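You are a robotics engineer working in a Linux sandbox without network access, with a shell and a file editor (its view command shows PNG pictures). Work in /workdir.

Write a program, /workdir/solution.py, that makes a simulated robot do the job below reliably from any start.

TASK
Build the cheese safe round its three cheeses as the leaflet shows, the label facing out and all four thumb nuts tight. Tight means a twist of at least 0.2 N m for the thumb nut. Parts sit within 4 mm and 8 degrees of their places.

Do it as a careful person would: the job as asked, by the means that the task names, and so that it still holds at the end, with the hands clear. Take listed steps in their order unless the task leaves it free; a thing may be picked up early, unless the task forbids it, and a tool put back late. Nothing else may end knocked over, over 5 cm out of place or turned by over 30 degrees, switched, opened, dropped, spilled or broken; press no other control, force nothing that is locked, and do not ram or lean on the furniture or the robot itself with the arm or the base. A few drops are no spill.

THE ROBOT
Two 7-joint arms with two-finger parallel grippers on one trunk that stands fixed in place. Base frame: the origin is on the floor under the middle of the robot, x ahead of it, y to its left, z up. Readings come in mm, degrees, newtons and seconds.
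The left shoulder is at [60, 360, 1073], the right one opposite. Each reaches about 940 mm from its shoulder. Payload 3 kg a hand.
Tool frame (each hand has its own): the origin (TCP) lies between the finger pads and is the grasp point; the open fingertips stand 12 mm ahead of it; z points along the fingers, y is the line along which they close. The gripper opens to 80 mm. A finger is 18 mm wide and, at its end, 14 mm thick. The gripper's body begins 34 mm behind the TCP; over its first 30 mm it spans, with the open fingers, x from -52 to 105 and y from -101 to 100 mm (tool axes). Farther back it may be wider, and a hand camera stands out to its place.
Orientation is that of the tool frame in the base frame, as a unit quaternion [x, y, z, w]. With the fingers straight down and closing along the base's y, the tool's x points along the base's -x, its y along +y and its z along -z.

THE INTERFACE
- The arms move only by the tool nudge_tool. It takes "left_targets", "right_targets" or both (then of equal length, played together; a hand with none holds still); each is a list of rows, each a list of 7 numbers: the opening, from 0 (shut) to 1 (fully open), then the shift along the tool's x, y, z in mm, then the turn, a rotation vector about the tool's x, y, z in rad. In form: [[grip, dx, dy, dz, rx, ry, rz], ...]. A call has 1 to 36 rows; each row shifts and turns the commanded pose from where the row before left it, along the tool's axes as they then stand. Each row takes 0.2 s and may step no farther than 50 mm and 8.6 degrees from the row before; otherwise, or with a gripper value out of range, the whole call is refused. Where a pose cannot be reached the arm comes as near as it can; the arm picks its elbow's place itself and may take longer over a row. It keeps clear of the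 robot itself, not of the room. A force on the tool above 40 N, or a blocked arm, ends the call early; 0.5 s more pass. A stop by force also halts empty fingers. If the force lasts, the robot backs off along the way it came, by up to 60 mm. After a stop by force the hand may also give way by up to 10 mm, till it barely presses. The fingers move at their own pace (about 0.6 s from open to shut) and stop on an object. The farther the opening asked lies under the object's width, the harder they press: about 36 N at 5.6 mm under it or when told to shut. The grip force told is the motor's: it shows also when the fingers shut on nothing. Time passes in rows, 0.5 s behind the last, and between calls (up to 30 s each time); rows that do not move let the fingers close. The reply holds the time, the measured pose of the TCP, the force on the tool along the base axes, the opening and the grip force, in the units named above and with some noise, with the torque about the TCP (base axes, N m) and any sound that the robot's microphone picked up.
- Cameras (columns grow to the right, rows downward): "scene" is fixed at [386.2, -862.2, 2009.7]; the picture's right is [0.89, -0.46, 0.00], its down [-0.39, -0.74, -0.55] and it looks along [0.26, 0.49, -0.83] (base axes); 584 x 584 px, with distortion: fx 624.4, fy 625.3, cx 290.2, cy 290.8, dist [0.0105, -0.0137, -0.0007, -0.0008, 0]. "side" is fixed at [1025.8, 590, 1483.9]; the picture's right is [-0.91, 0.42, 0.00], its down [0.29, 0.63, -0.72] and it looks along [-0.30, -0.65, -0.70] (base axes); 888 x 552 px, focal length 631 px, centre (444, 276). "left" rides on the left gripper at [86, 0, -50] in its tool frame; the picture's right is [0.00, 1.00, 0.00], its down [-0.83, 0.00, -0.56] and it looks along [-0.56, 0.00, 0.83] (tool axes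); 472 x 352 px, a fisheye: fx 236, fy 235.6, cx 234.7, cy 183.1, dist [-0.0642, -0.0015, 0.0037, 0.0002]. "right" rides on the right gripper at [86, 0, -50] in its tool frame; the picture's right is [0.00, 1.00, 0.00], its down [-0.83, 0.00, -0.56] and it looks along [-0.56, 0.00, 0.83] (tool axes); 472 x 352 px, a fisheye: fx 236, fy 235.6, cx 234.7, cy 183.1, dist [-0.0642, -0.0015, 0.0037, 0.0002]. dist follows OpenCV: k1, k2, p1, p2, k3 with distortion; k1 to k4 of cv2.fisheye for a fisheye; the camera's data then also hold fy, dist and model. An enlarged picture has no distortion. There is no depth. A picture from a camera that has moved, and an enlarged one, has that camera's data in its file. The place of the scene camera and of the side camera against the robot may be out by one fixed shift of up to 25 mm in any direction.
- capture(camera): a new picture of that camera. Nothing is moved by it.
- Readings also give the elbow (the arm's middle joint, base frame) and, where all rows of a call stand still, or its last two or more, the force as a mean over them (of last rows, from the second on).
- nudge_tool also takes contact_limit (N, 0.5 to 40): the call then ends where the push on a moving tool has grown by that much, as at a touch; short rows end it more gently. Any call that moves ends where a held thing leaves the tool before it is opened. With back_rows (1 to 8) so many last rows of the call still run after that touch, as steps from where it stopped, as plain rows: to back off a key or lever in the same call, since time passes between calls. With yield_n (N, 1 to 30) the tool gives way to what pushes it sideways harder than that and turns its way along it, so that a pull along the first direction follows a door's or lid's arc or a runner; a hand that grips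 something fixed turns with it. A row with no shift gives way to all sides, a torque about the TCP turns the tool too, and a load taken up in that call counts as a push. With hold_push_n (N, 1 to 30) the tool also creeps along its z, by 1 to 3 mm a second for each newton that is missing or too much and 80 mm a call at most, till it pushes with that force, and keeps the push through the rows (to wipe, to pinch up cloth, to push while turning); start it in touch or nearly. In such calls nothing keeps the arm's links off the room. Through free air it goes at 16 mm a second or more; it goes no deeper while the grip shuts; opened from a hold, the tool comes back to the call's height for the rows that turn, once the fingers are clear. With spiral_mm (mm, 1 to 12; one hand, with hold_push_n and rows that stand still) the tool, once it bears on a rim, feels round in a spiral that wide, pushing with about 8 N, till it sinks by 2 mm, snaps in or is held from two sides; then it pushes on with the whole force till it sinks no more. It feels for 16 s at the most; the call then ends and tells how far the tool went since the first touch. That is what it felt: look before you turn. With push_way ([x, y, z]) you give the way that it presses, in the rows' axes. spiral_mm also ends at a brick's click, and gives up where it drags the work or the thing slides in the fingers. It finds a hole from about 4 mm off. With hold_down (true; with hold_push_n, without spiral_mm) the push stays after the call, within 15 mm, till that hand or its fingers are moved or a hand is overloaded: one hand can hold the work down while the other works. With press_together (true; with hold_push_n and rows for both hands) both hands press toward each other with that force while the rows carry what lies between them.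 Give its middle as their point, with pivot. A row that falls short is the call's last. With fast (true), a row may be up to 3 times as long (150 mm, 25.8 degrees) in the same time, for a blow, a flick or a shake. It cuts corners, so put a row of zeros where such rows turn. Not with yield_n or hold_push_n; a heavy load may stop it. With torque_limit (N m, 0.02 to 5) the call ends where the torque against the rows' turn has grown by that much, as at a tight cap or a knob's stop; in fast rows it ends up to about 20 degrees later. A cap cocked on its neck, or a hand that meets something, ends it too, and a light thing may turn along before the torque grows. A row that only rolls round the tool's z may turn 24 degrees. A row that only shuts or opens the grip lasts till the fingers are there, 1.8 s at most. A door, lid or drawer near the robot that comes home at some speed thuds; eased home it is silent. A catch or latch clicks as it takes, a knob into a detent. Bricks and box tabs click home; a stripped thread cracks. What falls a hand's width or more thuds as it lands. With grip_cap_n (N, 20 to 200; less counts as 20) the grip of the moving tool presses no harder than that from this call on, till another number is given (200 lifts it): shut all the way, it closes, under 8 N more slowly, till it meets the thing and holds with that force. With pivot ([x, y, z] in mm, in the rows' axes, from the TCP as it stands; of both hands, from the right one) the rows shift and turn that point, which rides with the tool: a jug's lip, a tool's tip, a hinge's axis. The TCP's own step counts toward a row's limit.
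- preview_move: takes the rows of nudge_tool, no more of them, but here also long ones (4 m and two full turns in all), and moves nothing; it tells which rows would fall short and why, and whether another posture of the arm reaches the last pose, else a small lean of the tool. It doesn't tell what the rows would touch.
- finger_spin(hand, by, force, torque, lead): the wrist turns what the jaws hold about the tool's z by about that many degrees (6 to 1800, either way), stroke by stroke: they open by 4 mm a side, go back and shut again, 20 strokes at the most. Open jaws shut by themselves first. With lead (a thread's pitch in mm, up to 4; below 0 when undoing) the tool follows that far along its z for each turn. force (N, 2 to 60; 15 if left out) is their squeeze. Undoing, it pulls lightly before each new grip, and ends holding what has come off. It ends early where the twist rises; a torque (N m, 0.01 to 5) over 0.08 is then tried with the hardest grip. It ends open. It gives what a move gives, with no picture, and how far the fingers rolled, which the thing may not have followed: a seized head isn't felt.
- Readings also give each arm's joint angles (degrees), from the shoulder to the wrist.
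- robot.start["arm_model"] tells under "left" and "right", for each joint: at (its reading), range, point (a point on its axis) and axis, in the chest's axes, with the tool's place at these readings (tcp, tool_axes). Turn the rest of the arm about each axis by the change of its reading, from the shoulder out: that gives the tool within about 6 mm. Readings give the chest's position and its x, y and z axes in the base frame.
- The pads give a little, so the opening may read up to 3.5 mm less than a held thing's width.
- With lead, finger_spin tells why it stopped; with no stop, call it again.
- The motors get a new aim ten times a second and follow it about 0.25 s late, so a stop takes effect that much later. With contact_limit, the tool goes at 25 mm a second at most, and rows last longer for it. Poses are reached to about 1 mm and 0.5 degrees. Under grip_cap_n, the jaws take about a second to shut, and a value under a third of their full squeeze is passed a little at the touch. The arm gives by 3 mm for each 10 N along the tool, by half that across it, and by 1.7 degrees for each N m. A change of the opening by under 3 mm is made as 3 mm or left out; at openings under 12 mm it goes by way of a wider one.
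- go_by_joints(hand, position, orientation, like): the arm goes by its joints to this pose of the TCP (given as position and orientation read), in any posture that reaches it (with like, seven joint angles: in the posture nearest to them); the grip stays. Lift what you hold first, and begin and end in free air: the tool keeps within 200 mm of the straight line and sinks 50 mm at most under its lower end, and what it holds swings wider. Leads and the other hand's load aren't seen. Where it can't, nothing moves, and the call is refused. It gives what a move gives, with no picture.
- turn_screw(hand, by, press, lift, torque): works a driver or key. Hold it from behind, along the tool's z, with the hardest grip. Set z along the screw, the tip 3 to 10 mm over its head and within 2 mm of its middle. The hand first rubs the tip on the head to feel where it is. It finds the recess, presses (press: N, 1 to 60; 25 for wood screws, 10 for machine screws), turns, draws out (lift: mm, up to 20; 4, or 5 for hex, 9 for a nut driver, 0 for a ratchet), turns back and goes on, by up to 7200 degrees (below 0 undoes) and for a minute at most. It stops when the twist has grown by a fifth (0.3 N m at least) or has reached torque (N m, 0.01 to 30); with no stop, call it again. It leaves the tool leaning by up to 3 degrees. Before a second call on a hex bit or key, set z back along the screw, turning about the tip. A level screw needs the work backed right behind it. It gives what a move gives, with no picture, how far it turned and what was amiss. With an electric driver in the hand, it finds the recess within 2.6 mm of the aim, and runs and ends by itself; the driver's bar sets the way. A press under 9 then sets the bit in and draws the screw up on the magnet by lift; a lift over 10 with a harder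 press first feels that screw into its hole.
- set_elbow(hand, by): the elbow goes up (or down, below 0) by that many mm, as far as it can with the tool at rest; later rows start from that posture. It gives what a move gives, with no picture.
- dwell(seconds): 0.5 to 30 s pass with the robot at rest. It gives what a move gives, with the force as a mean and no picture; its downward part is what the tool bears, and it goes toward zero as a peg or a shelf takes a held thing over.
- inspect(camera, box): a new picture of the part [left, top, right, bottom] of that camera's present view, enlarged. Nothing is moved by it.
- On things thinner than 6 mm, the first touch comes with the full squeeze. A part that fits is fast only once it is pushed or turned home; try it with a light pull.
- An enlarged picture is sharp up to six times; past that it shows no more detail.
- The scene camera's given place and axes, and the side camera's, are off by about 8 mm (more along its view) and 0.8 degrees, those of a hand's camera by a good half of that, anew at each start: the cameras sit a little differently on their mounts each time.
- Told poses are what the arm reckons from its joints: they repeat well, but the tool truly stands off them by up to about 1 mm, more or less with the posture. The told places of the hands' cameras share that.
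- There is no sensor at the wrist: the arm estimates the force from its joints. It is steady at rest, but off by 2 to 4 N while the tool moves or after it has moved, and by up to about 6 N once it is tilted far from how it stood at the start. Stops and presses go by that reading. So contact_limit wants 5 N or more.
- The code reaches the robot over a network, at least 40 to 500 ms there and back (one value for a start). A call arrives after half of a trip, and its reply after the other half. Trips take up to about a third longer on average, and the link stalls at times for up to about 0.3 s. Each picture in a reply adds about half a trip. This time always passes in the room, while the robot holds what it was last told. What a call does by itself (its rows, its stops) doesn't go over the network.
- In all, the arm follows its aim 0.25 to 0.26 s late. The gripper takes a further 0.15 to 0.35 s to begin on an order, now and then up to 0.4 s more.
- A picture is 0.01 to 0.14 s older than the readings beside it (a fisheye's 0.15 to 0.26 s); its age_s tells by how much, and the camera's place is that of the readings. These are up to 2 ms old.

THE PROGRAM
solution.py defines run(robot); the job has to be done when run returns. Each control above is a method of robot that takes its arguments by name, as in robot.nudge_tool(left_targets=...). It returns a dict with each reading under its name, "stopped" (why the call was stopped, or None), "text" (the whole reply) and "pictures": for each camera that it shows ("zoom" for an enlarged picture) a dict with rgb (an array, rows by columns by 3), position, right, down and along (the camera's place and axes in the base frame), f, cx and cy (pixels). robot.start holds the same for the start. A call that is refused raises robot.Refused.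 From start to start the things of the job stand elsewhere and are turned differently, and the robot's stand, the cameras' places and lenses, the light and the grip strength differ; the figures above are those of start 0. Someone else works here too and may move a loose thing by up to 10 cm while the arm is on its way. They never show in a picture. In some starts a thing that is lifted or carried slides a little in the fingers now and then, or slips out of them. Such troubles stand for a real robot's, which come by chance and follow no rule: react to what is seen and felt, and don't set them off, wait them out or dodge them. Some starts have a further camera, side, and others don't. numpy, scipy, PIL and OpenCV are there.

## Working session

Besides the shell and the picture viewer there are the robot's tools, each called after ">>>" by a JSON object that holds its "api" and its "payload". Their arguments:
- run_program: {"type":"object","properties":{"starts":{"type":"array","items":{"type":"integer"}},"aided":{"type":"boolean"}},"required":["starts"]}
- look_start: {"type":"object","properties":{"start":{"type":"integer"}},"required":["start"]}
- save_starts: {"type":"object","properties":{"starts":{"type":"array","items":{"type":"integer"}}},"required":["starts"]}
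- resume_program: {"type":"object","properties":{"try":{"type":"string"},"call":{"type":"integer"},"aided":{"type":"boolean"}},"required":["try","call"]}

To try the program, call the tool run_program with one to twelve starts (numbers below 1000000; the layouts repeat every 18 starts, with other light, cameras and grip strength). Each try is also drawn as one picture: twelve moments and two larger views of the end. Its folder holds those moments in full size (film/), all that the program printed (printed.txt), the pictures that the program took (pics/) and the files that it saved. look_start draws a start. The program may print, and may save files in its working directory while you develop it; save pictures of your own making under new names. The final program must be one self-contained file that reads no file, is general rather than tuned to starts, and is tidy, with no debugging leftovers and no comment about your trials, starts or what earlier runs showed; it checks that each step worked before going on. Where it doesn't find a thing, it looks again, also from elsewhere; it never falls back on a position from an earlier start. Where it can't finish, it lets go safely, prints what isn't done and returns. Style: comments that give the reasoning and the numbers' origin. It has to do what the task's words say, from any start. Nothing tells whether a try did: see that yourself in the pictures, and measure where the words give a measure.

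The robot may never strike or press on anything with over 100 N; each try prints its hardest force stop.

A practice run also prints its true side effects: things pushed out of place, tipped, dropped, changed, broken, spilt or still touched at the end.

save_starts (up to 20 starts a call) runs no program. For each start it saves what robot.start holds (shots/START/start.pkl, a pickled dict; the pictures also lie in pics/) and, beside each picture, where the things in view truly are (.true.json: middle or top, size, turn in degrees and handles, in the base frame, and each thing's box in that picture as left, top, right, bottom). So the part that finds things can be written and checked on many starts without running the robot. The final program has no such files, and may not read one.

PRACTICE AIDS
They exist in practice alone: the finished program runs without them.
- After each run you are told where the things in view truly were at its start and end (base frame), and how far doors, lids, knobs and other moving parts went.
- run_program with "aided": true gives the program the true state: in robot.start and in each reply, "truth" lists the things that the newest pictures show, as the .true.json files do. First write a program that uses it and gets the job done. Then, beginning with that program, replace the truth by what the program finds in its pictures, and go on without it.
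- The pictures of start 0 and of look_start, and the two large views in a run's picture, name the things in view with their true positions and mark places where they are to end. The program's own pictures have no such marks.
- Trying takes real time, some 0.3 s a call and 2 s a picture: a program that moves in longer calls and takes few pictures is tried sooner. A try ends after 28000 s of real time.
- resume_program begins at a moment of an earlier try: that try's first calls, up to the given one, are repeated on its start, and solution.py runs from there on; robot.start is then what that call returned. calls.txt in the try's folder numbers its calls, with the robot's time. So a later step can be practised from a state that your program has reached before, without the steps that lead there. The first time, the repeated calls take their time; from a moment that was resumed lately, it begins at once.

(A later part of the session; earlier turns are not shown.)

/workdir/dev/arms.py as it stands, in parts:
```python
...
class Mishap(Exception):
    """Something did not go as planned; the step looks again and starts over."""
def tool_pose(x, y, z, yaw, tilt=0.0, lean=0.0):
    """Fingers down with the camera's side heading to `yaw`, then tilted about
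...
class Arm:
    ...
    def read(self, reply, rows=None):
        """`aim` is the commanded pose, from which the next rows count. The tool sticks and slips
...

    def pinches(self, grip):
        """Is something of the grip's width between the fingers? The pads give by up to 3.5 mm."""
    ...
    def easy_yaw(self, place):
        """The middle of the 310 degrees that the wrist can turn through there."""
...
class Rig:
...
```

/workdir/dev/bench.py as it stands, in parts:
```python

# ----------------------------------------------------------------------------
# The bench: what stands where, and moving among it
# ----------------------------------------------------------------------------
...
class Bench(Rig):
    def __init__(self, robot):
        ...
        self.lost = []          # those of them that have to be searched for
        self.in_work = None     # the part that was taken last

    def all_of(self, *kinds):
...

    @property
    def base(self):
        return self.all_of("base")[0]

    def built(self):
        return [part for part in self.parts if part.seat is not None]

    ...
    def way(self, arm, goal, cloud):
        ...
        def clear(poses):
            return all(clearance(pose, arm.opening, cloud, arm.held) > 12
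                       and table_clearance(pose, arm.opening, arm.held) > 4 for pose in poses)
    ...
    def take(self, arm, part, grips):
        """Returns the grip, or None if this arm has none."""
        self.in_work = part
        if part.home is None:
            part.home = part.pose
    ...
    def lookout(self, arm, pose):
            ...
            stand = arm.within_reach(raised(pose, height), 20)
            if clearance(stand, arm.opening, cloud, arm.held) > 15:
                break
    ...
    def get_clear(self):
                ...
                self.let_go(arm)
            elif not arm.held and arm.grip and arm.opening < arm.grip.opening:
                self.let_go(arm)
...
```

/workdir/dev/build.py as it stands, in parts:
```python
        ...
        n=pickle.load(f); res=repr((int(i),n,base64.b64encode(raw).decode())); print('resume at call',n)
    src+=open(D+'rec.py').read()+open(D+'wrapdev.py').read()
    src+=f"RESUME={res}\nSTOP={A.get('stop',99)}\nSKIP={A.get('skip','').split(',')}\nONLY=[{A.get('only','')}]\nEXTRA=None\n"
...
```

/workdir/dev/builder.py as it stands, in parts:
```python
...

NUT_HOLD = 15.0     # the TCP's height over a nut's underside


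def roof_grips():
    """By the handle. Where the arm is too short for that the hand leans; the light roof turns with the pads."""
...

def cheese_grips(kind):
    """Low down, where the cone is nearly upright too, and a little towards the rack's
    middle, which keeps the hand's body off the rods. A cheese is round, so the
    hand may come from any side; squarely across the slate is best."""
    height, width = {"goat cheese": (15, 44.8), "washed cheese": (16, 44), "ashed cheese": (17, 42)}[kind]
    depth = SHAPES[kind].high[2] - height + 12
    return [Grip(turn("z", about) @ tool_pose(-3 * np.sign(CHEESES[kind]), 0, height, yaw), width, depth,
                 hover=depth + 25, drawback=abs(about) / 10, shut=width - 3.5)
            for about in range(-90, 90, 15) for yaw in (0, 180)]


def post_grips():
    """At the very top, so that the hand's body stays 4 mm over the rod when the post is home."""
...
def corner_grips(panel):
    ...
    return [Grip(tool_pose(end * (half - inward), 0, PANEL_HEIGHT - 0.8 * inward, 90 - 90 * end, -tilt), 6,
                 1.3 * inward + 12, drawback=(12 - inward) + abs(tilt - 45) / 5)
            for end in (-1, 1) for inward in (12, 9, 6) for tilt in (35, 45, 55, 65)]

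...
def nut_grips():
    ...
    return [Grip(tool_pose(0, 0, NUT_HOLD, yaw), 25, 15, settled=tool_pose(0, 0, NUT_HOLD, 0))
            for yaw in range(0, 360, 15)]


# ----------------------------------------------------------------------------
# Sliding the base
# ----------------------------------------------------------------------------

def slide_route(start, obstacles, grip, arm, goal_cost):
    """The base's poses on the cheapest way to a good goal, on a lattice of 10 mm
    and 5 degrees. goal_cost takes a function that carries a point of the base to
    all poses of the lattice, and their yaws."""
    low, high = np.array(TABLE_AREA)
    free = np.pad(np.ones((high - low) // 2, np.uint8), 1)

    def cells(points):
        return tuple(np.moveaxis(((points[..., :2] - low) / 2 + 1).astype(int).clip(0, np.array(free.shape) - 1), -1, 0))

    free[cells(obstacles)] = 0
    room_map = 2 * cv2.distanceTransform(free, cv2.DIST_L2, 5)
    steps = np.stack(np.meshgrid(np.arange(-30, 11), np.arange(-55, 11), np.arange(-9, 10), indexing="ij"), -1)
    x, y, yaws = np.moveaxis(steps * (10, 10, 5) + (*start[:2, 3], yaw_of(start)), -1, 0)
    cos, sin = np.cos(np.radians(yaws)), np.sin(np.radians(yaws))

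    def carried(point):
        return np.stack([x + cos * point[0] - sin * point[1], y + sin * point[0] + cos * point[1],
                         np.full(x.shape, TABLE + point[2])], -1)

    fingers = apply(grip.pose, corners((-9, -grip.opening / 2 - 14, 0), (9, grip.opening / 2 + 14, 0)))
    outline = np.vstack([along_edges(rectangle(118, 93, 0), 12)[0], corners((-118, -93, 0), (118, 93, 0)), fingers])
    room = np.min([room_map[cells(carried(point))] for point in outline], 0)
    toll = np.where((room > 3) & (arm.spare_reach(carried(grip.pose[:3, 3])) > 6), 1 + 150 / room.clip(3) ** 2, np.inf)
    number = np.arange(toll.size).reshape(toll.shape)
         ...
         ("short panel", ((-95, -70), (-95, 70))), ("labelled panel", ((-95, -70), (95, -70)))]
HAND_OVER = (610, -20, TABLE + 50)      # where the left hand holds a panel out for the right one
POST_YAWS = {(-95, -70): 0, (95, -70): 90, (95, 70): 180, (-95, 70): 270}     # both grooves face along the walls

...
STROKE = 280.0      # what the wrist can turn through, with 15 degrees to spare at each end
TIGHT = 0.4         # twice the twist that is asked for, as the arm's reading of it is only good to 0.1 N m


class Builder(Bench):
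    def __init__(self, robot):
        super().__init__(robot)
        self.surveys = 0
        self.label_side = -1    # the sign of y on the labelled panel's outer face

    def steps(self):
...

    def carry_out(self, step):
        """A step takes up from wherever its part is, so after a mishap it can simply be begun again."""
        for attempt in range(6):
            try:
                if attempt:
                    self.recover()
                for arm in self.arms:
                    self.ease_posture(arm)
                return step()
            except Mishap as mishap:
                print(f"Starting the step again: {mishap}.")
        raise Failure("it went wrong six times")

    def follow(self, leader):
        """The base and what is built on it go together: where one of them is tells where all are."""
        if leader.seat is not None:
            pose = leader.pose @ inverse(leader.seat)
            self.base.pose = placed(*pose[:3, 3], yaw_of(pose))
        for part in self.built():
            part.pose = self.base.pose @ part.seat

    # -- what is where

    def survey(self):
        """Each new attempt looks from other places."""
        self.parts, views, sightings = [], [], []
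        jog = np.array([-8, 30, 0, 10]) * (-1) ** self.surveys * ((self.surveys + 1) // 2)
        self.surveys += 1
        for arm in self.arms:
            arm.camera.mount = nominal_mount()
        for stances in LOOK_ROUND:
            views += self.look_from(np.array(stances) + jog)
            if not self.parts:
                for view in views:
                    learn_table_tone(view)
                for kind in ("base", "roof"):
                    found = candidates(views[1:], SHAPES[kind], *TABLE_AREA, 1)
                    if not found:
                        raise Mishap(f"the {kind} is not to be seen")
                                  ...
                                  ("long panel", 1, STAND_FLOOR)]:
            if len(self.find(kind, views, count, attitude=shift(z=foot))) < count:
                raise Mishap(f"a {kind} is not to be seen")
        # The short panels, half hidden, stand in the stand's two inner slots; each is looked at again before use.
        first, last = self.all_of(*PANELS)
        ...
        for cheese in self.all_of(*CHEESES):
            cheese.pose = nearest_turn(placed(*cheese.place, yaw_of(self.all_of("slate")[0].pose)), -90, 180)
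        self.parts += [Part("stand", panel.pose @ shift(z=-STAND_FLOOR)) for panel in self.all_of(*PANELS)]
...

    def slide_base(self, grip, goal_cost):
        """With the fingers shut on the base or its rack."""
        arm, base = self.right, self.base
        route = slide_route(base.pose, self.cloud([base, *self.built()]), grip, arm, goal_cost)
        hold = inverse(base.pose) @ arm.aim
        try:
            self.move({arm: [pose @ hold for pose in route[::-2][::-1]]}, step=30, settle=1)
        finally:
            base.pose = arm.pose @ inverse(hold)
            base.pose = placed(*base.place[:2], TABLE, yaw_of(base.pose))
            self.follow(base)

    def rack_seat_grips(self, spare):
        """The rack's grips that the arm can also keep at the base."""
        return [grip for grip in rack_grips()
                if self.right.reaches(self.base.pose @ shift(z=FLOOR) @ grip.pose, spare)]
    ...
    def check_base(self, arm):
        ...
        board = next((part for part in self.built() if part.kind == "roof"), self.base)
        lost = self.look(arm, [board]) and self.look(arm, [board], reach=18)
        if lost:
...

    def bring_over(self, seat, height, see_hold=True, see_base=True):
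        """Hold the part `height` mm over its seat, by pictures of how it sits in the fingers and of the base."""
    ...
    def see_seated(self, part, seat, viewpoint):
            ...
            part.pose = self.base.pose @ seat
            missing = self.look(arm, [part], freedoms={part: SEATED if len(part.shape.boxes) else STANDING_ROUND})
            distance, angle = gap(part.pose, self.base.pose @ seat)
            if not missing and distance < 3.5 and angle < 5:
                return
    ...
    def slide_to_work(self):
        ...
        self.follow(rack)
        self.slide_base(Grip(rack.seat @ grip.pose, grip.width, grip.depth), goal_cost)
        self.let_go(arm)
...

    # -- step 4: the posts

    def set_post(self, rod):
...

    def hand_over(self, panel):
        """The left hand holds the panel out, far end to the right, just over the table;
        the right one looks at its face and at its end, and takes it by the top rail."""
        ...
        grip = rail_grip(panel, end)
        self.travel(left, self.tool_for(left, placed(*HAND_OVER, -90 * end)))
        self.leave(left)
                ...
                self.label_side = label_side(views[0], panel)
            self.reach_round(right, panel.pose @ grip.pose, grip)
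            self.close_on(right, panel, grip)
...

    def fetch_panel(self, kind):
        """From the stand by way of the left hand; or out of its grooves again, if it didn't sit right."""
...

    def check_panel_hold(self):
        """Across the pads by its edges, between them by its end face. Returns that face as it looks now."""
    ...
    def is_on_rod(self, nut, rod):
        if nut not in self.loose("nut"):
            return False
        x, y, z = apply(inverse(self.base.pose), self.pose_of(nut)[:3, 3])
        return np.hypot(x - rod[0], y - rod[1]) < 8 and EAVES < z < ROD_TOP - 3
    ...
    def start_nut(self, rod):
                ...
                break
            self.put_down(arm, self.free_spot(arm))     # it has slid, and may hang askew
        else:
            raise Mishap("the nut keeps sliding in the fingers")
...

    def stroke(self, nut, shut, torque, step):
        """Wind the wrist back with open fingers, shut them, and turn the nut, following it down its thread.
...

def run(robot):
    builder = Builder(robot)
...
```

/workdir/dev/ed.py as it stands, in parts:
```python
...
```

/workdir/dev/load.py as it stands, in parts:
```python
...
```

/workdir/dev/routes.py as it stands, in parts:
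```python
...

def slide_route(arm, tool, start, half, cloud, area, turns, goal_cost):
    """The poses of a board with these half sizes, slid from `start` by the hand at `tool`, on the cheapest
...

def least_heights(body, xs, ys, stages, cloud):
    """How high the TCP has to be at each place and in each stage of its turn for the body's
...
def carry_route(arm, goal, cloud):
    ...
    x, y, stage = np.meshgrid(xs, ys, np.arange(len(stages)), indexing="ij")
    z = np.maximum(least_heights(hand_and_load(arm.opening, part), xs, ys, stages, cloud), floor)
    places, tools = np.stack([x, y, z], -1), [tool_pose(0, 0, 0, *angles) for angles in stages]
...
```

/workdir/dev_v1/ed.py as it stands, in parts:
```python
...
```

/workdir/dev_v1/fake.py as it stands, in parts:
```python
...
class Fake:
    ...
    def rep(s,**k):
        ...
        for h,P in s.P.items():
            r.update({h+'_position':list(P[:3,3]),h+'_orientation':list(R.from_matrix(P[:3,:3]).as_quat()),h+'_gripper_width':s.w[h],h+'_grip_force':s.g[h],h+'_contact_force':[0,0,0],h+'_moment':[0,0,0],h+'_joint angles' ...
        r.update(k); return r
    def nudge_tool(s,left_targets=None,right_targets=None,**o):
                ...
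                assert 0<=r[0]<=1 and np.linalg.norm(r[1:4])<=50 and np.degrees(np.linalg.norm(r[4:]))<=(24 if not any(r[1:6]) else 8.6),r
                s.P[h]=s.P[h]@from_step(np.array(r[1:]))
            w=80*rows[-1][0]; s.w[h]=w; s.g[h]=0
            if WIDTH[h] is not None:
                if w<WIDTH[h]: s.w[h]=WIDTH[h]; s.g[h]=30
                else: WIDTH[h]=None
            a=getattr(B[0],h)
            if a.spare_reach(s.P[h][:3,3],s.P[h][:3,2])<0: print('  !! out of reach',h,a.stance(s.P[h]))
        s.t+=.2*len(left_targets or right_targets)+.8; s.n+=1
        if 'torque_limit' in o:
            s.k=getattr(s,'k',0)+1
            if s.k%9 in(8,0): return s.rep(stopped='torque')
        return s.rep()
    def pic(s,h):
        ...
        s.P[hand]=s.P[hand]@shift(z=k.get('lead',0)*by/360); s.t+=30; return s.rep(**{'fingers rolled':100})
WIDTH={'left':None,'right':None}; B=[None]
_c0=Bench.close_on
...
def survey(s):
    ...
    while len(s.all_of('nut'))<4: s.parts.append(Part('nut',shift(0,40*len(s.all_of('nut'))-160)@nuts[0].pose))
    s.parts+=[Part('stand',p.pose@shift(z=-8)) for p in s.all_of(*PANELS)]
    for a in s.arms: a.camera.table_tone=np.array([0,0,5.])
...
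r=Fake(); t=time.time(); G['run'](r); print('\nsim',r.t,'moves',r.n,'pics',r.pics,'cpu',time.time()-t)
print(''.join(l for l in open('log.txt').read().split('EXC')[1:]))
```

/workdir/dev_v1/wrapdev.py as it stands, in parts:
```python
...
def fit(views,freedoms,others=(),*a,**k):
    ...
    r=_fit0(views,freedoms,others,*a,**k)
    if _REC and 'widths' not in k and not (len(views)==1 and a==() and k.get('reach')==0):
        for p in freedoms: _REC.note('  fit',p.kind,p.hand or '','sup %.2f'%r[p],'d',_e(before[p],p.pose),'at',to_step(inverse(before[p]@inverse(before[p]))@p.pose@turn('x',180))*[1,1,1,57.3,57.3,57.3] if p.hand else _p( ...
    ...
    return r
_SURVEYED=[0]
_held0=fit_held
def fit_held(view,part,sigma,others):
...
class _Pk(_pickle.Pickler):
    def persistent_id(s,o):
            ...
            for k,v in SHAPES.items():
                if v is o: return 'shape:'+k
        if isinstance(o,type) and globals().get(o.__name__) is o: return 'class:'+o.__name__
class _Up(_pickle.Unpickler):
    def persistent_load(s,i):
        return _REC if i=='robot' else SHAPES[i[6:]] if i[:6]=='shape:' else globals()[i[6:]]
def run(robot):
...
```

```bash
cd /workdir/dev; cat > /tmp/e5.py <<'EOF'
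exec(open('/workdir/dev/ed.py').read())
sub('bench.py',[
("        self.in_work = None     # the part that was taken last\n",""),
("        self.in_work = part\n",""),
("elif not arm.held and arm.grip and arm.opening < arm.grip.opening:","elif not arm.held and arm.squeeze > 2:"),
])
cut('routes.py','def slide_route(','def least_heights','''def slide_route(arm, part, grip, cloud, overhang, turns, goal_cost):
    """Slide a flat part with the hand at this grip. Returns its moves, each counted from where it is now, on the
    cheapest way to a good goal; or None. goal_cost takes a function that carries a point of the part to all poses
    of the lattice, and their yaws. It may jut out over the table's front edge. A degree of turn counts as 2 mm."""
    start, tool = placed(*part.middle[:2], TABLE, yaw_of(part.pose)), part.pose @ grip.pose
    (xs, ys), first = ticks_through(part.middle, np.add(TABLE_AREA[0], 40), TABLE_AREA[1])
    x, y, yaws = np.meshgrid(xs, ys, yaw_of(start) + turns, indexing="ij")
    cos, sin = np.cos(np.radians(yaws)), np.sin(np.radians(yaws))

    def carried(point):
        u, v, w = apply(inverse(start) @ part.pose, point)
        return np.stack([x + cos * u - sin * v, y + sin * u + cos * v, np.full(x.shape, TABLE + w)], -1)

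    def room_for(points, pose, above, area):
        room = room_map(cloud[cloud[:, 2] > above], area)
        return np.min([room(carried(point)) for point in apply(pose, points)], 0)

    half, span = np.abs(apply(inverse(start) @ part.pose, part.shape.hull)).max(0)[:2], grip.opening / 2 + 14
    outline = np.vstack([along_edges(rectangle(*half, 0), 12)[0], lattice((*-half, 0), (*half, 0), 300)])
    fingers = lattice((-9, -span, 0), (9, span, 0), 200)
    body = np.vstack([lattice((-35, -104, 0), (35, 104, 0), 35), lattice((70, 0, 0), (110, 0, 0), 20)])
    area = np.subtract(TABLE_AREA, [(overhang, 0), (0, 0)])
    room = np.min([room_for(outline, inverse(part.pose) @ start, 0, area),
                   room_for(fingers, grip.pose, tool[2, 3] - 15, TABLE_AREA),
                   room_for(body, grip.pose, tool[2, 3] + 28, ROOM) - 14], 0)
    places = carried(grip.pose[:3, 3])
    twist = arm.easy_yaw(tool[:3, 3]) + arm.twist(tool) + turns - arm.easy_yaw(places)
    possible = (room > 3) & (arm.spare_reach(places) > 6) & (np.abs(twist) < 145)
    toll = np.where(possible, 1 + 150 / room.clip(3) ** 2, np.inf)
    first += (np.abs(turns).argmin(),)
    toll[first] = 1
    route = cheapest_route(np.stack([x, y, 2 * yaws], -1), toll, first,
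                           np.where(room > 8, goal_cost(carried, yaws), np.inf))
    return None if route is None else [placed(*node[:2], TABLE, node[2] / 2) @ inverse(start) for node in route]


''')
# ---- builder
cut('builder.py','''# ----------------------------------------------------------------------------
# Sliding the base''','''# ----------------------------------------------------------------------------
# The job''','')
sub('builder.py',[
("NUT_HOLD = 15.0     # the TCP's height over a nut's underside\n",
'''NUT_HOLD = 15.0     # the TCP's height over a nut's underside
# The same for the cheeses, with their widths there: low down, where the cone is nearly upright too.
CHEESE_HOLDS = {"goat cheese": (15, 44.8), "washed cheese": (16, 44), "ashed cheese": (17, 42)}
'''),
("HAND_OVER = (610, -20, TABLE + 50)      # where the left hand holds a panel out for the right one\n",""),
("TIGHT = 0.4         # twice the twist that is asked for, as the arm's reading of it is only good to 0.1 N m\n",
 "TIGHT = 0.2         # N m, as the task asks\n"),
])
cut('builder.py','def cheese_grips','def post_grips','''def cheese_grips(kind):
    """A little towards the rack's middle, which keeps the hand's body off the rods, or farther, past the posts.
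    A cheese is round, so the hand may come from any side; squarely across the slate is best."""
    height, width = CHEESE_HOLDS[kind]
    depth = SHAPES[kind].high[2] - height + 12
    return [Grip(turn("z", about) @ tool_pose(-inward * np.sign(CHEESES[kind]), 0, height, yaw), width, depth,
                 hover=depth + 25, drawback=abs(about) / 10 + 4 * inward, shut=width - 3.5)
            for inward in (3, 7) for about in range(-90, 90, 15) for yaw in (0, 180)]


''')
sub('builder.py',[
("""                 1.3 * inward + 12, drawback=(12 - inward) + abs(tilt - 45) / 5)
""","""                 1.3 * inward + 12, drawback=(12 - inward) + abs(tilt - 45) / 5, margin=12 if panel.has_fallen else 6.5)
"""),
("""            for yaw in range(0, 360, 15)]

""",'''            for yaw in range(0, 360, 15)]


class RightingGrip(Grip):
    """Only good for standing a part up."""


def righting_grips(part):
    """For a toppled post, nut or cheese: the fingers close level and across its axis, and stop short of the table.
    The nearer the hand is to that axis, the less it has to tilt to stand the part up."""
    if part.kind in CHEESE_HOLDS:
        height, width = CHEESE_HOLDS[part.kind]
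        heights, short, shut = [height], 3, width - 3.5
    else:
        heights, width, short, shut = ([118, 108], 26, 5, 0) if part.kind == "post" else ([6], 25, 7, 0)
    up = part.pose[2, :3]
    level = np.degrees(np.arctan2(up[1], up[0])) + 90
    abouts = range(0, 180, 30) if up[2] < -0.95 else [level if part.shape.is_round else 90 * round(level / 90)]
    return [RightingGrip(turn("z", about) @ tool_pose(0, 0, height, yaw, tilt) @ shift(z=-short), width,
                         0.7 * width + 8, hover=0.7 * width + 33, drawback=abs(tilt) / 2, shut=shut)
            for tilt in sorted(range(-175, 185, 10), key=abs) for about in abouts for yaw in (90, 270) for height in heights]


def pressing_grips(panel):
    """The tips of the open fingers on a rail or a stile of a panel that lies; on the lowest, if it is propped up."""
    half = panel.shape.high[0]
    spots = apply(panel.pose, [(0, 0, 7), (half - 10, 0, 60), (0, 0, RAIL + 7), (10 - half, 0, 60)]) + 15 * UP
    return [Grip(inverse(panel.pose) @ tool_pose(*spot, yaw_of(panel.pose) + 90 * (i + 1) + about), 47, 0)
            for i, spot in enumerate(spots) if spot[2] < spots[:, 2].min() + 7 for about in (0, 180)]

'''),
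("""        self.surveys = 0
""","""        self.surveys = 0
        self.shaken = False     # has something come down near the cheeses?
"""),
])
cut('builder.py','    def carry_out(','    # -- what is where','''    def carry_out(self, step):
        """A step takes up from wherever its part is, so after a mishap it can simply be begun again."""
        for attempt in range(10):
            try:
                if attempt:
                    self.get_clear()
                    self.shaken |= any(np.linalg.norm((part.middle - self.base.place)[:2]) < 250 for part in self.lost)
                    self.find_lost()
                for arm in self.arms:
                    self.ease_posture(arm)
                step()
                break
            except Mishap as mishap:
                print(f"Starting the step again: {mishap}.")
        else:
            raise Failure("it went wrong ten times")
        # Once a wall stands, the hand can't get at the cheeses any more.
        if self.shaken and not any(part.kind in PANELS for part in self.built()):
            self.shaken = False
            self.carry_out(self.check_cheeses)

''')
sub('builder.py',[
("""    # -- what is where

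""",'''    # -- what is where

    def find(self, kind, views, count=1, foot=0.0):
        """Add so many parts of this kind, standing `foot` mm over the table, to the known ones."""
        for pose, _ in candidates(views, SHAPES[kind], *TABLE_AREA, count + 8, shift(z=foot)):
            part = Part(kind, pose)
            if overlaps(part, self.parts):
                continue
            reach = 14 if kind in PANELS else 6     # a panel's top says little about where it ends
            support = fit(best_views(part, views), {part: freedom(part)}, self.parts, reach)[part]
            if support > 0.4 and not overlaps(part, self.parts):
                self.parts.append(part)
                if len(self.all_of(kind)) == count:
                    return
        raise Mishap(f"a {kind} is not to be seen")

'''),
("""            if len(self.find(kind, views, count, attitude=shift(z=foot))) < count:
                raise Mishap(f"a {kind} is not to be seen")
""","""            self.find(kind, views, count, foot)
"""),
("nearest_turn(placed(*cheese.place, yaw_of(self.all_of(\"slate\")[0].pose)), -90, 180)","nearest_turn(placed(*cheese.place, yaw_of(self.all_of(\"slate\")[0].pose)), -90, 180)"),
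])
cut('builder.py','    def slide_base(','    def rack_seat_grips','''    def slide_base(self, grip, goal_cost):
        """With the fingers shut on the base or its rack."""
        arm, base = self.right, self.base
        moves = slide_route(arm, base, grip, self.cloud([base, *self.built()]), 0, np.arange(-45, 46, 5), goal_cost)
        if moves is None:
            raise Failure("there is no way to slide the base to where the arm can work on it")
        hold = inverse(arm.aim) @ base.pose
        try:
            self.move({arm: [move @ arm.aim for move in moves[::-2][::-1]]}, step=30, settle=1)
        finally:
            base.pose = arm.pose @ hold
            base.pose = placed(*base.place[:2], TABLE, yaw_of(base.pose))
            self.follow(base)

''')
cut('builder.py','        lost = self.look(arm, [board])','    def bring_over','''        if not (self.look(arm, board) or self.look(arm, board, reach=18)):
            self.lost.append(board)
            raise Mishap("the base isn't where it was")
        self.follow(board)

    def is_ready(self, arm, kind):
        return arm is self.right and arm.held.kind == kind and not isinstance(arm.grip, RightingGrip)

    def fetch(self, kind, grips):
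        """Get a part of this kind into the right hand, and clear of what bore it. The left hand
        passes on, over the table, what lies too far; what has toppled is stood up first."""
        for _ in range(10):
            for arm in self.arms:
                if arm.held and not self.is_ready(arm, kind):
                    self.put_down(arm, self.free_spot(arm))
            if self.right.held:
                return self.right.held
            parts = sorted(self.loose(kind), key=lambda part: np.linalg.norm(part.place - self.base.place))
            choices = ((arm, part, righting_grips(part) if part.has_fallen else grips)
                       for arm in (self.right, self.left) for part in parts)
            choice = next((choice for choice in choices if self.best_grip(*choice)), None)
            if choice is None:
                raise Failure(f"no {kind} can be taken where it is")
            arm, part, _ = choice
            if self.take(*choice):
                if self.on_base(part):
                    self.withdraw(arm)
                self.lift(arm, 24 if kind == "post" else 15)    # over the nuts, and the slate
        raise Mishap(f"no {kind} came to hand")

''')
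sub('builder.py',[
("""            missing = self.look(arm, [part], freedoms={part: SEATED if len(part.shape.boxes) else STANDING_ROUND})
""","""            seen = self.look(arm, part, sigma=STANDING_ROUND if part.shape.is_round else SEATED)
"""),
("if not missing and distance < 3.5","if seen and distance < 3.5"),
("self.slide_base(Grip(rack.seat @ grip.pose, grip.width, grip.depth), goal_cost)","self.slide_base(Grip(rack.seat @ grip.pose, grip.width, grip.depth), goal_cost)"),
("""    # -- step 4: the posts
""",'''    def check_cheeses(self):
        """Look at those that have been set; one that has been pushed loses its seat and is set again."""
        arm = self.right
        for cheese in self.all_of(*CHEESES):
            if cheese.seat is not None:
                seat, cheese.seat = cheese.seat, None
                self.see_seated(cheese, seat, self.lookout(arm, self.base.pose @ tool_pose(seat[0, 3], 0, 110, 0)))
                cheese.seat = seat
            elif cheese.home is not None:
                self.set_cheese(cheese.kind)

    # -- step 4: the posts
'''),
("self.travel(left, self.tool_for(left, placed(*HAND_OVER, -90 * end)))","self.travel(left, self.hand_over_pose(-90 * end))"),
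("self.reach_round(right, panel.pose @ grip.pose, grip)","self.reach_round(right, panel, grip)"),
("""    def hand_over(self, panel):
""",'''    def hand_over_pose(self, yaw):
        """The left hand's, with the panel turned like this and low over the barest place that both arms reach."""
        left, cloud = self.left, self.cloud()
        room = room_map(cloud, ROOM)
        tools = [self.tool_for(left, placed(*spot, TABLE + 10, yaw)) for spot in lattice((680, -160), (780, -40), 20)]
        tool = max(tools, key=lambda tool: room(apply(tool @ left.held.pose, left.held.shape.skin)).min()
                   - 1000 * (not left.reaches(tool, 25)))
        while clearance(tool, left.grip.opening, cloud, left.held) < 8:
            tool = raised(tool, 5)
        return tool

    def hand_over(self, panel):
'''),
])
cut('builder.py','    def fetch_panel(','    def check_panel_hold','''    def take_panel(self, panel):
        """Returns whether a hand has a grip on it. Only the left one comes in level, and only with its y up."""
        def is_handy(arm, grip):
            _, y_up, z_up = (panel.pose @ grip.pose)[2, :3]
            return z_up < -0.4 or arm is self.left and y_up > 0.7

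        choices = [(self.left, corner_grips(panel)), (self.right, [rail_grip(panel, -1), rail_grip(panel, 1)])]
        on_base = self.on_base(panel)
        for arm, grips in choices[::-1] if on_base else choices:
            if self.take(arm, panel, [grip for grip in grips if is_handy(arm, grip)]):
                panel.shape = SHAPES[panel.kind]
                self.feel(arm, arm.within_reach(raised(arm.aim, 160 if on_base else 32)), limit=10.0)
                return True
        return False

    def plan_slide(self, panel):
        """The arm, grip and moves that bring a toppled panel nearest to its goal. Loose nuts don't count, as they
        can be moved, nor does what it already lies on."""
        goal_cost, cloud = slide_goal(panel), self.cloud([panel, *self.loose("nut")])
        level = placed(*panel.middle[:2], TABLE, yaw_of(panel.pose))
        extent = np.abs(apply(inverse(level) @ panel.pose, panel.shape.hull)).max(0)
        cloud = cloud[(np.abs(apply(inverse(level), cloud)) > extent + 8)[:, :2].any(1)]
        best, least = None, np.inf
        for arm, grip in product(self.arms, pressing_grips(panel)):
            moves = least > 0 and self.best_grip(arm, panel, [grip]) and slide_route(
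                arm, panel, grip, cloud, 75, np.arange(-180, 181, 10), goal_cost)
            if moves and len(moves) > 1:
                end = moves[-1] @ panel.pose
                cost = goal_cost(partial(apply, end), yaw_of(end))
                if cost < least:
                    best, least = (arm, grip, moves), cost
        if best is None:
            raise Failure(f"the {panel.kind} can be neither taken nor slid where it is")
        return best

    def slide_panel(self, panel):
        """The pads grip wood better than the table does, so a panel that lies follows fingertips that press on it."""
        arm, grip, moves = self.plan_slide(panel)
        swept = np.vstack([apply(move @ panel.pose, panel.shape.skin) for move in moves])
        for nut in self.loose("nut"):
            for mover in self.right, self.left:
                if room_map(swept, ROOM)(nut.place) < 22 and self.take(mover, nut, nut_grips()):
                    self.lift(mover, 15)
                    self.put_down(mover, self.free_spot(mover, swept))
                    break
        tool = panel.pose @ grip.pose
        self.travel(arm, raised(tool, 20), grip.opening)
        self.lost.append(panel)
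        self.feel(arm, raised(tool, -10), step=2.0)
        hold = inverse(arm.pose) @ panel.pose
        self.play({arm: arm.rows([move @ arm.aim for move in moves], 15, 5)}, hold_push_n=10)
        panel.pose = arm.pose @ hold
        self.play({arm: arm.rows([raised(arm.aim, 40)], 20)})
        self.get_clear()
        self.find_lost()

    def fetch_panel(self, kind):
        """From the stand by way of the left hand; or from wherever it has ended up."""
        panel = min(self.loose(kind), key=lambda part: (part.home is None, np.linalg.norm(part.place - self.left.shoulder)))
        for arm in self.arms:
            if arm.held not in (None, panel):
                self.put_down(arm, self.free_spot(arm))
        slides = 0
        while not panel.hand and not self.take_panel(panel):
            if not panel.has_fallen or slides == 6:
                raise Failure(f"the {kind} can't be taken where it is")
            self.slide_panel(panel)
            slides += 1
        if self.left.held:
            self.hand_over(panel)
        return panel

''')
sub('builder.py',[
("""

class Builder(Bench):""",'''

def slide_goal(panel):
    """A panel that lies flat can't be pinched. Its goal is the table's front edge before the left arm, with the grip
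    at a top corner 35 mm out in the air. If it is propped up, it first goes 70 mm downhill, off its prop."""
    slope = panel.pose[:2, 1] * np.sign(panel.pose[2, 1])
    if np.linalg.norm(slope) > np.sin(np.radians(7)):
        aim = panel.middle[:2] + 70 * slope / np.linalg.norm(slope)
        return lambda carried, yaws: 20 * (np.linalg.norm(carried(panel.shape.middle)[..., :2] - aim, axis=-1) - 8).clip(0)
    grip = min(corner_grips(panel), key=lambda grip: grip.drawback - (panel.pose @ grip.pose)[2, 1])
    fingers = (panel.pose @ grip.pose)[:3, 2]
    heading = np.degrees(np.arctan2(fingers[1], fingers[0])) - yaw_of(panel.pose)

    def goal_cost(carried, yaws):
        x, y, _ = np.moveaxis(carried(grip.pose[:3, 3]), -1, 0)
        misses = np.abs(x - TABLE_AREA[0][0] + 35) - 6, np.abs(y - 210) - 210, np.abs(wrap(yaws + heading)) - 15
        return 20 * np.clip(misses, 0, None).sum(0)

    return goal_cost


class Builder(Bench):'''),
("""        if nut not in self.loose("nut"):
            return False
""",""),
("""            self.put_down(arm, self.free_spot(arm))     # it has slid, and may hang askew
""","""            # It has slid, and may hang askew: it is set on the roof, between the rod and the handle, and taken anew.
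            spot = apply(self.base.pose, (0.55 * rod[0], 0.8 * rod[1], EAVES + ROOF))
            self.put_down(arm, placed(*spot, yaw_of(self.pose_of(nut))))
"""),
])
cut('builder.py','    def stroke(','def run(robot)','''    def stroke(self, nut, shut, degrees=STROKE, step=23.9):
        """Wind the wrist back with open fingers if need be, shut them, and turn the nut, following it down its
        thread. Once it is home the pads slip, at a twist that goes with their squeeze and can't harm the thread."""
        arm, rows = self.right, []
        if arm.twist(arm.aim) - degrees < -STROKE / 2 - 5:
            arm.opening = 33.0
            upright = tool_pose(*arm.aim[:2, 3], nut.place[2] + NUT_HOLD, yaw_of(arm.aim))
            rows = arm.still(1) + arm.rows([upright], 5.0) + arm.roll(arm.twist(arm.aim) - STROKE / 2)
        arm.opening = shut
        if self.play({arm: rows + arm.still(1)}, grip_cap_n=32) or not arm.pinches(arm.grip):
            raise Mishap("the nut isn't between the fingers")
        lead = min(PITCH * degrees / 360, nut.place[2] - self.base.place[2] - EAVES - ROOF)
        stopped = self.play({arm: arm.rows([raised(arm.aim, -lead)], 1.0) + arm.roll(degrees, step) + arm.still(2)})
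        nut.pose = shift(*arm.pose[:2, 3], nut.place[2] - lead)
        if stopped:
            raise Mishap(stopped)

    def felt_twist(self, nut):
        """The twist that the nut holds against a short turn, less the reading with open fingers. Friction in
        the wrist's joints hides a changing part of it, so the best of several tries counts."""
        arm, best = self.right, 0.0
        for _ in range(8):
            self.stroke(nut, 0.0, 6, 2)
            held = arm.moment[2]
            self.set_opening(arm, 33.0)
            best = max(best, held - arm.moment[2])
            if best >= TIGHT:
                break
        return best

    def set_nut(self, rod):
        arm = self.right
        nut = next((nut for nut in self.loose("nut") if self.is_on_rod(nut, rod)), None)
        if nut is None or not (arm.held or self.take(arm, nut, nut_grips())):
            nut = self.start_nut(rod)
        self.leave(arm)
        # Six turns, or eight strokes, bring it onto the roof. They are made with the lightest grip, the last with a firm one.
        for light_strokes in (8, 3, 3):
            for _ in range(light_strokes):
                self.stroke(nut, 22.0)
            self.stroke(nut, 0.0, step=12)
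            twist = self.felt_twist(nut)
            if twist > TIGHT / 2:   # a free nut reads a quarter at most
                break
        else:
            raise Mishap("the nut doesn't come tight")
        if twist < TIGHT:
            print(f"A nut has come to its stop, but only {twist:.2f} N m of its twist could be felt.")
        self.let_go(arm)
        self.check_base(arm)
        seat = shift(*rod, EAVES + ROOF)
        self.see_seated(nut, seat, arm.aim)
        nut.seat = seat


''')
sub('wrapdev.py',[
("""                if v is o: return 'shape:'+k
""","""                if v is o: return 'shape:'+k
            for k,v in TOPPLED.items():
                if v is o: return 'topld:'+k
"""),
("SHAPES[i[6:]] if i[:6]=='shape:' else","SHAPES[i[6:]] if i[:6]=='shape:' else TOPPLED[i[6:]] if i[:6]=='topld:' else"),
("if _REC and 'widths' not in k and not","if _REC and not _QUIET and 'widths' not in k and not"),
("_SURVEYED=[0]\n","""_SURVEYED=[0]; _QUIET=[]
_mo0=make_out
def make_out(guess,views,others):
    _QUIET.append(1)
    try: part,sup=_mo0(guess,views,others)
    finally: _QUIET.pop()
    close=views[0].lens.get('model')!='fisheye' if views else False
    if _REC:
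        _REC.note('  make_out','close' if close else 'wide',part.kind,'sup %.2f'%sup,'middle',part.middle,'yaw %.0f tilt %.0f'%(yaw_of(part.pose),tilt_of(part.pose)),'up',part.pose[2,:3])
        if close:
            ims=[cv2.resize(_overlay(v,[part],others),(472,472)) for v in views]
            _os.makedirs('ov',exist_ok=True); cv2.imwrite(f'ov/{_REC.n:04d}_found_{part.kind.split()[0]}.jpg',np.hstack(ims)[...,::-1],[1,88])
    return part,sup
"""),
])
sub('fake.py',[
("""        if 'torque_limit' in o:
            s.k=getattr(s,'k',0)+1
            if s.k%9 in(8,0): return s.rep(stopped='torque')
""",""),
("h+'_moment':[0,0,0]","h+'_moment':[0,0,.01*s.g[h]]"),
("""                else: WIDTH[h]=None
""","""                elif 'nut' not in str(getattr(B[0],h).grip and getattr(B[0],h).grip.width==25 and 'nut'): WIDTH[h]=None
"""),
("            a=getattr(B[0],h)\n","""            a=getattr(B[0],h)
"""),
("""                s.P[h]=s.P[h]@from_step(np.array(r[1:]))
""","""                s.P[h]=s.P[h]@from_step(np.array(r[1:])); watch(h,s.P[h],r,o)
"""),
("WIDTH={'left':None","""STAT={}
def watch(h,P,r,o):
    b=B[0]; a=getattr(b,h)
    if not b.parts or np.linalg.norm(r[1:4])<6 or o: return
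    if a.held:
        low=apply(P@a.held.pose,a.held.shape.hull)[:,2].min()-TABLE; t=STAT.setdefault(a.held.kind.split()[-1],np.zeros(3)); t+=np.linalg.norm(r[1:4])*np.array([1,low>40,low>100])
    if 'clear' in sys.argv and not(a.squeeze>2 and not a.held):
        c=clearance(P,a.width,b.cloud(),a.held); t=table_clearance(P,a.width,a.held)
        if min(c,t)<2.5: print('  !! close',h,a.held and a.held.kind,round(c,1),round(t,1),a.stance(P).round(),r[1:4])
    if a.spare_reach(P[:3,3],P[:3,2])<2 or abs(a.twist(P))>152: print('  !! reach/twist',h,a.stance(P).round(),a.twist(P))
WIDTH={'left':None"""),
("print(''.join(l for l","print({k:v.round().tolist() for k,v in STAT.items()})\nprint(''.join(l for l"),
])
EOF
python3 /tmp/e5.py && grep -n "in_work\|self.other\|self.look(" *.py | grep -E "^(bench|builder)"; python3 build.py && python3 fake.py 0 clear 2>&1 | tail -60
```

```text
bench.py:158:            if not (part.kind in PANELS and part.has_fallen or self.look(arm, part)):
bench.py:228:        if tilt_of(pose) > 1 or part.shape is not SHAPES[part.kind] or not self.look(arm, part):
builder.py:295:        if not (self.look(arm, board) or self.look(arm, board, reach=18)):
builder.py:374:            seen = self.look(arm, part, sigma=STANDING_ROUND if part.shape.is_round else SEATED)
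0 look round 0; 1 clear the roof out of the way 21; 2 bring the base within reach 0; 3 rack 25; 4 slide the base to the work place 16; 5 goat cheese 21; 6 ashed cheese 24;   !! close right washed cheese 1.2 25.0 [ 673. -489.  823.  272.   -0.    0.] [0.0, 0.0, 21.73333333333335]
  !! close right washed cheese 1.2 25.0 [ 673. -489.  801.  272.   -0.    0.] [0.0, 0.0, 21.73333333333335]
  !! close right washed cheese -1.2 25.0 [ 673. -489.  786.  272.   -0.    0.] [2.2737367544323206e-13, 0.0, 14.999999999999886]
  !! close right None -1.6 25.0 [ 673. -489.  809.  272.   -0.    0.] [0.0, 0.0, -28.5]
7 washed cheese 26; 8 post 1 38; 
FAILED post 2 IndexError('list index out of range')

sim 195.09999999999994 moves 85 pics 29 cpu 2.556774616241455
{'roof': [371.0, 0.0, 0.0], 'rack': [744.0, 322.0, 163.0], 'cheese': [1360.0, 1099.0, 596.0], 'post': [1120.0, 670.0, 612.0]}
 Traceback (most recent call last):
  File "solution.py", line 2611, in run
    b.carry_out(step)
    ~~~~~~~~~~~^^^^^^
  File "solution.py", line 1859, in carry_out
    step()
    ~~~~^^
  File "solution.py", line 2154, in set_post
    self.fetch("post", [grip for grip in post_grips() if abs(arm.twist(self.base.pose @ seat @ grip.pose)) < 135])
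    ~~~~~~~~~~^^^^^^^^^^^^^^^^^^^^^^^^^^^^^^^^^^^^^^^^^^^^^^^^^^^^^^^^^^^^^^^^^^^^^^^^^^^^^^^^^^^^^^^^^^^^^^^^^^^^
  File "solution.py", line 2002, in fetch
    self.put_down(arm, self.free_spot(arm))
                       ~~~~~~~~~~~~~~^^^^^
  File "solution.py", line 1589, in free_spot
    things, slate = np.vstack([cloud, keep_clear]), self.all_of("slate")[0]
                                                    ~~~~~~~~~~~~~~~~~~~~^^^
IndexError: list index out of range

[107 180] PRINT 
FAILED post 2 IndexError('list index out of range')
[108 181] play l2 [747. 125. 886.  84.  -0.   0.] w26 g30 F[0 0 0] M[0.  0.  0.3] r2 [ 630. -540. 1020.  180.   -0.   -0.] w39.0 g0 F[0 0 0] M[0. 0. 0.]  
[109 183] play l2 [747. 125. 897.  84.  -0.   0.] w26 g30 F[0 0 0] M[0.  0.  0.3]  
[110 188] play l24 [747. 125. 852.  84.  -0.   0.] w26 g30 F[0 0 0] M[0.  0.  0.3] {'contact_limit': 7.0} 
[111 189] play l1 [747. 125. 852.  84.  -0.   0.] w39.0 g0 F[0 0 0] M[0. 0. 0.]  
[112 190] play l2 [747. 125. 897.  84.  -0.   0.] w39.0 g0 F[0 0 0] M[0. 0. 0.]  
[113 194] play l13 [ 640.  470. 1020.  180.   -0.    0.] w39.0 g0 F[0 0 0] M[0. 0. 0.]  
[114 195] play r2 [ 630. -540. 1020.  180.   -0.    0.] w39.0 g0 F[0 0 0] M[0. 0. 0.]  
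```

```bash
cd /workdir/dev; cat devtools.py | head -30; python3 - <<'EOF'
exec(open('/workdir/dev/ed.py').read())
sub('fake.py',[("    s.parts+=[Part('stand'","""    ch=s.all_of(*CHEESES); d=ch[0].place-ch[1].place
    s.parts.append(Part('slate',placed(*np.mean([c.place[:2] for c in ch],0),TABLE,np.degrees(np.arctan2(d[1],d[0])))))
    s.parts+=[Part('stand'"""),
("a.stance(P).round(),r[1:4])","a.stance(P).round(),min(b.in_room(),key=lambda p:clearance(P,a.width,apply(p.pose,p.shape.skin),a.held)).kind)")])
EOF
python3 fake.py 0 clear 2>&1 | tail -60
```

```text
import pickle, json, glob, time
np.set_printoptions(suppress=True,precision=2,linewidth=160)
def load_view(path,cams):
    p,r=pickle.load(open(path,'rb'))
    h='left' if np.linalg.norm(p['position']-r['left_position'])<110 else 'right'
    return View(p,cams[h],frame(r[h+'_position'],Rotation.from_quat(r[h+'_orientation']).as_matrix()),r[h+'_gripper_width'])
KIND={'cheese safe base':'base','grooved post':'post','slatted rack':'rack','long gauze panel':'long panel','short gauze panel':'short panel','labelled gauze panel':'labelled panel','cheese safe roof':'roof','thumb nut':'nut'}
def truth_parts(s):
    T={}
    for f in glob.glob(f'/workdir/shots/{s}/pics/*.true.json'):
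        for t in json.load(open(f))['things']: T[(t['name'],tuple(t['centre']))]=t
    out=[]
    for t in T.values():
        k=KIND.get(t['name'],t['name']); P=placed(*t['centre'][:2],t['foot_top_z'][0],t['yaw'])
        if k=='labelled panel': P=P@shift(y=5.5)
        out.append(Part(k,P))
    return out
def overlay(view,parts,others=(),scale=1):
    im=cv2.resize(view.rgb.clip(0,255).astype('u1'),None,fx=scale,fy=scale,interpolation=cv2.INTER_CUBIC)
    for t in traces_of([view],parts,list(parts)+list(others),0.6):
        good=t.weight*(np.abs(t.linearise()[0])<np.maximum(.5*t.scale,.7))>.3
        for q,g in zip((t.pixels+.5)*scale-.5,good): cv2.circle(im,(int(q[0]*16),int(q[1]*16)),11,(0,255,255) if g else (255,0,255),-1,cv2.LINE_AA,4)
    return im
def sheet(ims,out,cols=4):
    h=max(i.shape[0] for i in ims);w=max(i.shape[1] for i in ims);cols=min(cols,len(ims))
    W=np.zeros((h*((len(ims)+cols-1)//cols),w*cols,3),'u1')
    for k,i in enumerate(ims): W[k//cols*h:k//cols*h+i.shape[0],k%cols*w:k%cols*w+i.shape[1]]=i
    cv2.imwrite(out,W[...,::-1])
def load_record(d):
    out=[]
0 look round 0; 1 clear the roof out of the way 21; 2 bring the base within reach 0; 3 rack 25; 4 slide the base to the work place 16; 5 goat cheese 22; 6 ashed cheese 20;   !! close right washed cheese 0.4 25.0 [ 668. -499.  786.  267.   -0.   -0.] rack
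7 washed cheese 24; 8 post 1 37; 9 post 2 52; 10 post 3 58; 11 post 4 53; 12 long panel 65; 13 short panel 68; 14 short panel 61; 15 labelled panel 61; 16 roof 32;   !! close right nut 0.2 25.0 [ 800. -411.  882.  266.   -0.   -0.] roof
  !! close right nut 1.2 25.0 [ 800. -431.  882.  266.   -0.   -0.] roof
  !! close right nut 2.2 25.0 [ 800. -451.  882.  266.   -0.   -0.] roof
17 nut 1 106; 18 nut 2 105; 19 nut 3 107; 
FAILED nut 4 Failure('no nut can be taken where it is')

sim 940.5999999999976 moves 356 pics 120 cpu 7.985421419143677
{'roof': [850.0, 408.0, 358.0], 'rack': [744.0, 322.0, 163.0], 'cheese': [1509.0, 1116.0, 590.0], 'post': [3825.0, 1721.0, 1476.0], 'panel': [4354.0, 1752.0, 912.0], 'nut': [2196.0, 1180.0, 996.0]}
 Traceback (most recent call last):
  File "solution.py", line 2611, in run
    b.carry_out(step)
    ~~~~~~~~~~~^^^^^^
  File "solution.py", line 1859, in carry_out
    step()
    ~~~~^^
  File "solution.py", line 2464, in set_nut
    nut = self.start_nut(rod)
  File "solution.py", line 2411, in start_nut
    nut = self.fetch("nut", nut_grips())
  File "solution.py", line 2010, in fetch
    raise Failure(f"no {kind} can be taken where it is")
sol.Failure: no nut can be taken where it is

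[473 933] PRINT 
FAILED nut 4 Failure('no nut can be taken where it is')
[474 934] play l2 [ 640.  470. 1020.  180.    0.    0.] w19.0 g0 F[0 0 0] M[0. 0. 0.] r2 [ 596.12 -541.21  954.    340.33    0.      0.  ] w38.0 g0 F[0 0 0] M[0. 0. 0.]  
[475 935] play l2 [ 640.  470. 1020.  180.    0.    0.] w19.0 g0 F[0 0 0] M[0. 0. 0.]  
[476 941] play r22 [ 630. -540. 1020.  180.   -0.    0.] w38.0 g0 F[0 0 0] M[0. 0. 0.]  
```

```bash
cd /workdir/dev; python3 - <<'EOF'
exec(open('/workdir/dev/ed.py').read())
sub('arms.py',[("    def pinches(self, grip):",'''    @property
    def span(self):
        """How far apart the fingers are, or are about to be."""
        return self.grip.width if self.held else self.opening

    def pinches(self, grip):''')])
sub('routes.py',[("hand_and_load(arm.opening, part)","hand_and_load(arm.span, part)")])
s=open('bench.py').read()
s=s.replace("clearance(pose, arm.opening,","clearance(pose, arm.span,").replace("clearance(stand, arm.opening,","clearance(stand, arm.span,")
open('bench.py','w').write(s)
EOF
grep -n "arm.opening\|arm.span" bench.py routes.py
python3 - <<'EOF'
exec(open('/workdir/dev/load.py').read())
for s in range(18):
    P=truth_parts(s); print(s,[p.place[:2].tolist() for p in P if p.kind=='nut'],[p.place[:2].tolist() for p in P if p.kind=='post'])
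for r in ['014_start18','014_start19','014_start20','015_start0']:
    b=ck(r,1); print(r,[p.place[:2].round().tolist() for p in b.all_of('nut')])
EOF
```

```text
bench.py:86:            return all(clearance(pose, arm.span, cloud, arm.held) > 12
bench.py:87:                       and table_clearance(pose, arm.span, arm.held) > 4 for pose in poses)
bench.py:104:            arm.opening = opening
bench.py:132:        arm.opening = opening
bench.py:284:            arm.opening = 80.0
bench.py:288:            if clearance(stand, arm.span, cloud, arm.held) > 15:
bench.py:334:            return min(clearance(pose, arm.span, cloud, arm.held), table_clearance(pose, arm.span, arm.held) + 5)
routes.py:130:    z = np.maximum(least_heights(hand_and_load(arm.span, part), xs, ys, stages, cloud), floor)
0 [[620.0, -21.0], [599.0, 32.0]] [[770.0, 196.0], [627.0, 131.0], [747.0, 125.0], [639.0, 236.0]]
1 [[596.0, -27.0], [590.0, 47.0]] [[616.0, 107.0], [681.0, 173.0], [631.0, 244.0], [694.0, 360.0]]
2 [[612.0, -1.0], [594.0, 101.0]] [[682.0, 125.0], [719.0, 208.0], [605.0, 259.0], [773.0, 374.0]]
3 [[604.0, 0.0], [593.0, -51.0]] [[593.0, 106.0], [704.0, 159.0], [590.0, 171.0], [675.0, 240.0]]
4 [[624.0, -1.0], [589.0, 94.0]] [[667.0, 81.0], [643.0, 143.0], [595.0, 253.0], [603.0, 200.0]]
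5 [[622.0, -15.0], [735.0, 132.0]] [[653.0, 123.0], [687.0, 187.0], [738.0, 275.0], [741.0, 352.0]]
6 [[610.0, -42.0], [604.0, 111.0]] [[712.0, 135.0], [691.0, 53.0], [635.0, 211.0], [701.0, 199.0]]
7 [[585.0, -22.0], [595.0, 83.0]] [[713.0, 174.0], [649.0, 151.0], [591.0, 162.0], [643.0, 203.0]]
8 [[593.0, -20.0], [597.0, 92.0]] [[651.0, 107.0], [633.0, 183.0], [627.0, 242.0], [674.0, 325.0]]
9 [[626.0, -8.0], [613.0, 90.0]] [[618.0, 139.0], [673.0, 153.0], [727.0, 292.0], [641.0, 232.0]]
10 [[735.0, 80.0], [593.0, 14.0]] [[600.0, 92.0], [658.0, 126.0], [629.0, 209.0], [581.0, 312.0]]
11 [[588.0, -7.0], [620.0, 47.0]] [[623.0, 128.0], [616.0, 184.0], [668.0, 234.0], [700.0, 347.0]]
12 [[615.0, -9.0], [621.0, 130.0]] [[692.0, 130.0], [645.0, 185.0], [603.0, 247.0], [668.0, 281.0]]
13 [[598.0, -14.0], [610.0, 56.0]] [[632.0, 123.0], [622.0, 169.0], [625.0, 239.0], [672.0, 317.0]]
14 [[589.0, -9.0], [596.0, 105.0]] [[666.0, 130.0], [664.0, 189.0], [612.0, 206.0], [661.0, 259.0]]
15 [[627.0, -3.0], [728.0, 61.0]] [[676.0, 63.0], [622.0, 140.0], [597.0, 214.0], [596.0, 272.0]]
16 [[609.0, -15.0], [614.0, 90.0]] [[667.0, 111.0], [589.0, 186.0], [631.0, 231.0], [728.0, 277.0]]
17 [[620.0, 87.0], [619.0, -5.0]] [[616.0, 42.0], [630.0, 173.0], [677.0, 172.0], [686.0, 273.0]]
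014_start18 [[619.0, -22.0], [722.0, 31.0], [671.0, 8.0], [598.0, 31.0]]
014_start19 [[646.0, -2.0], [595.0, -28.0], [589.0, 46.0], [655.0, 43.0]]
014_start20 [[592.0, 100.0], [698.0, 71.0], [610.0, -2.0], [683.0, -15.0]]
015_start0 [[672.0, 10.0], [724.0, 33.0], [620.0, -20.0], [599.0, 33.0]]
```

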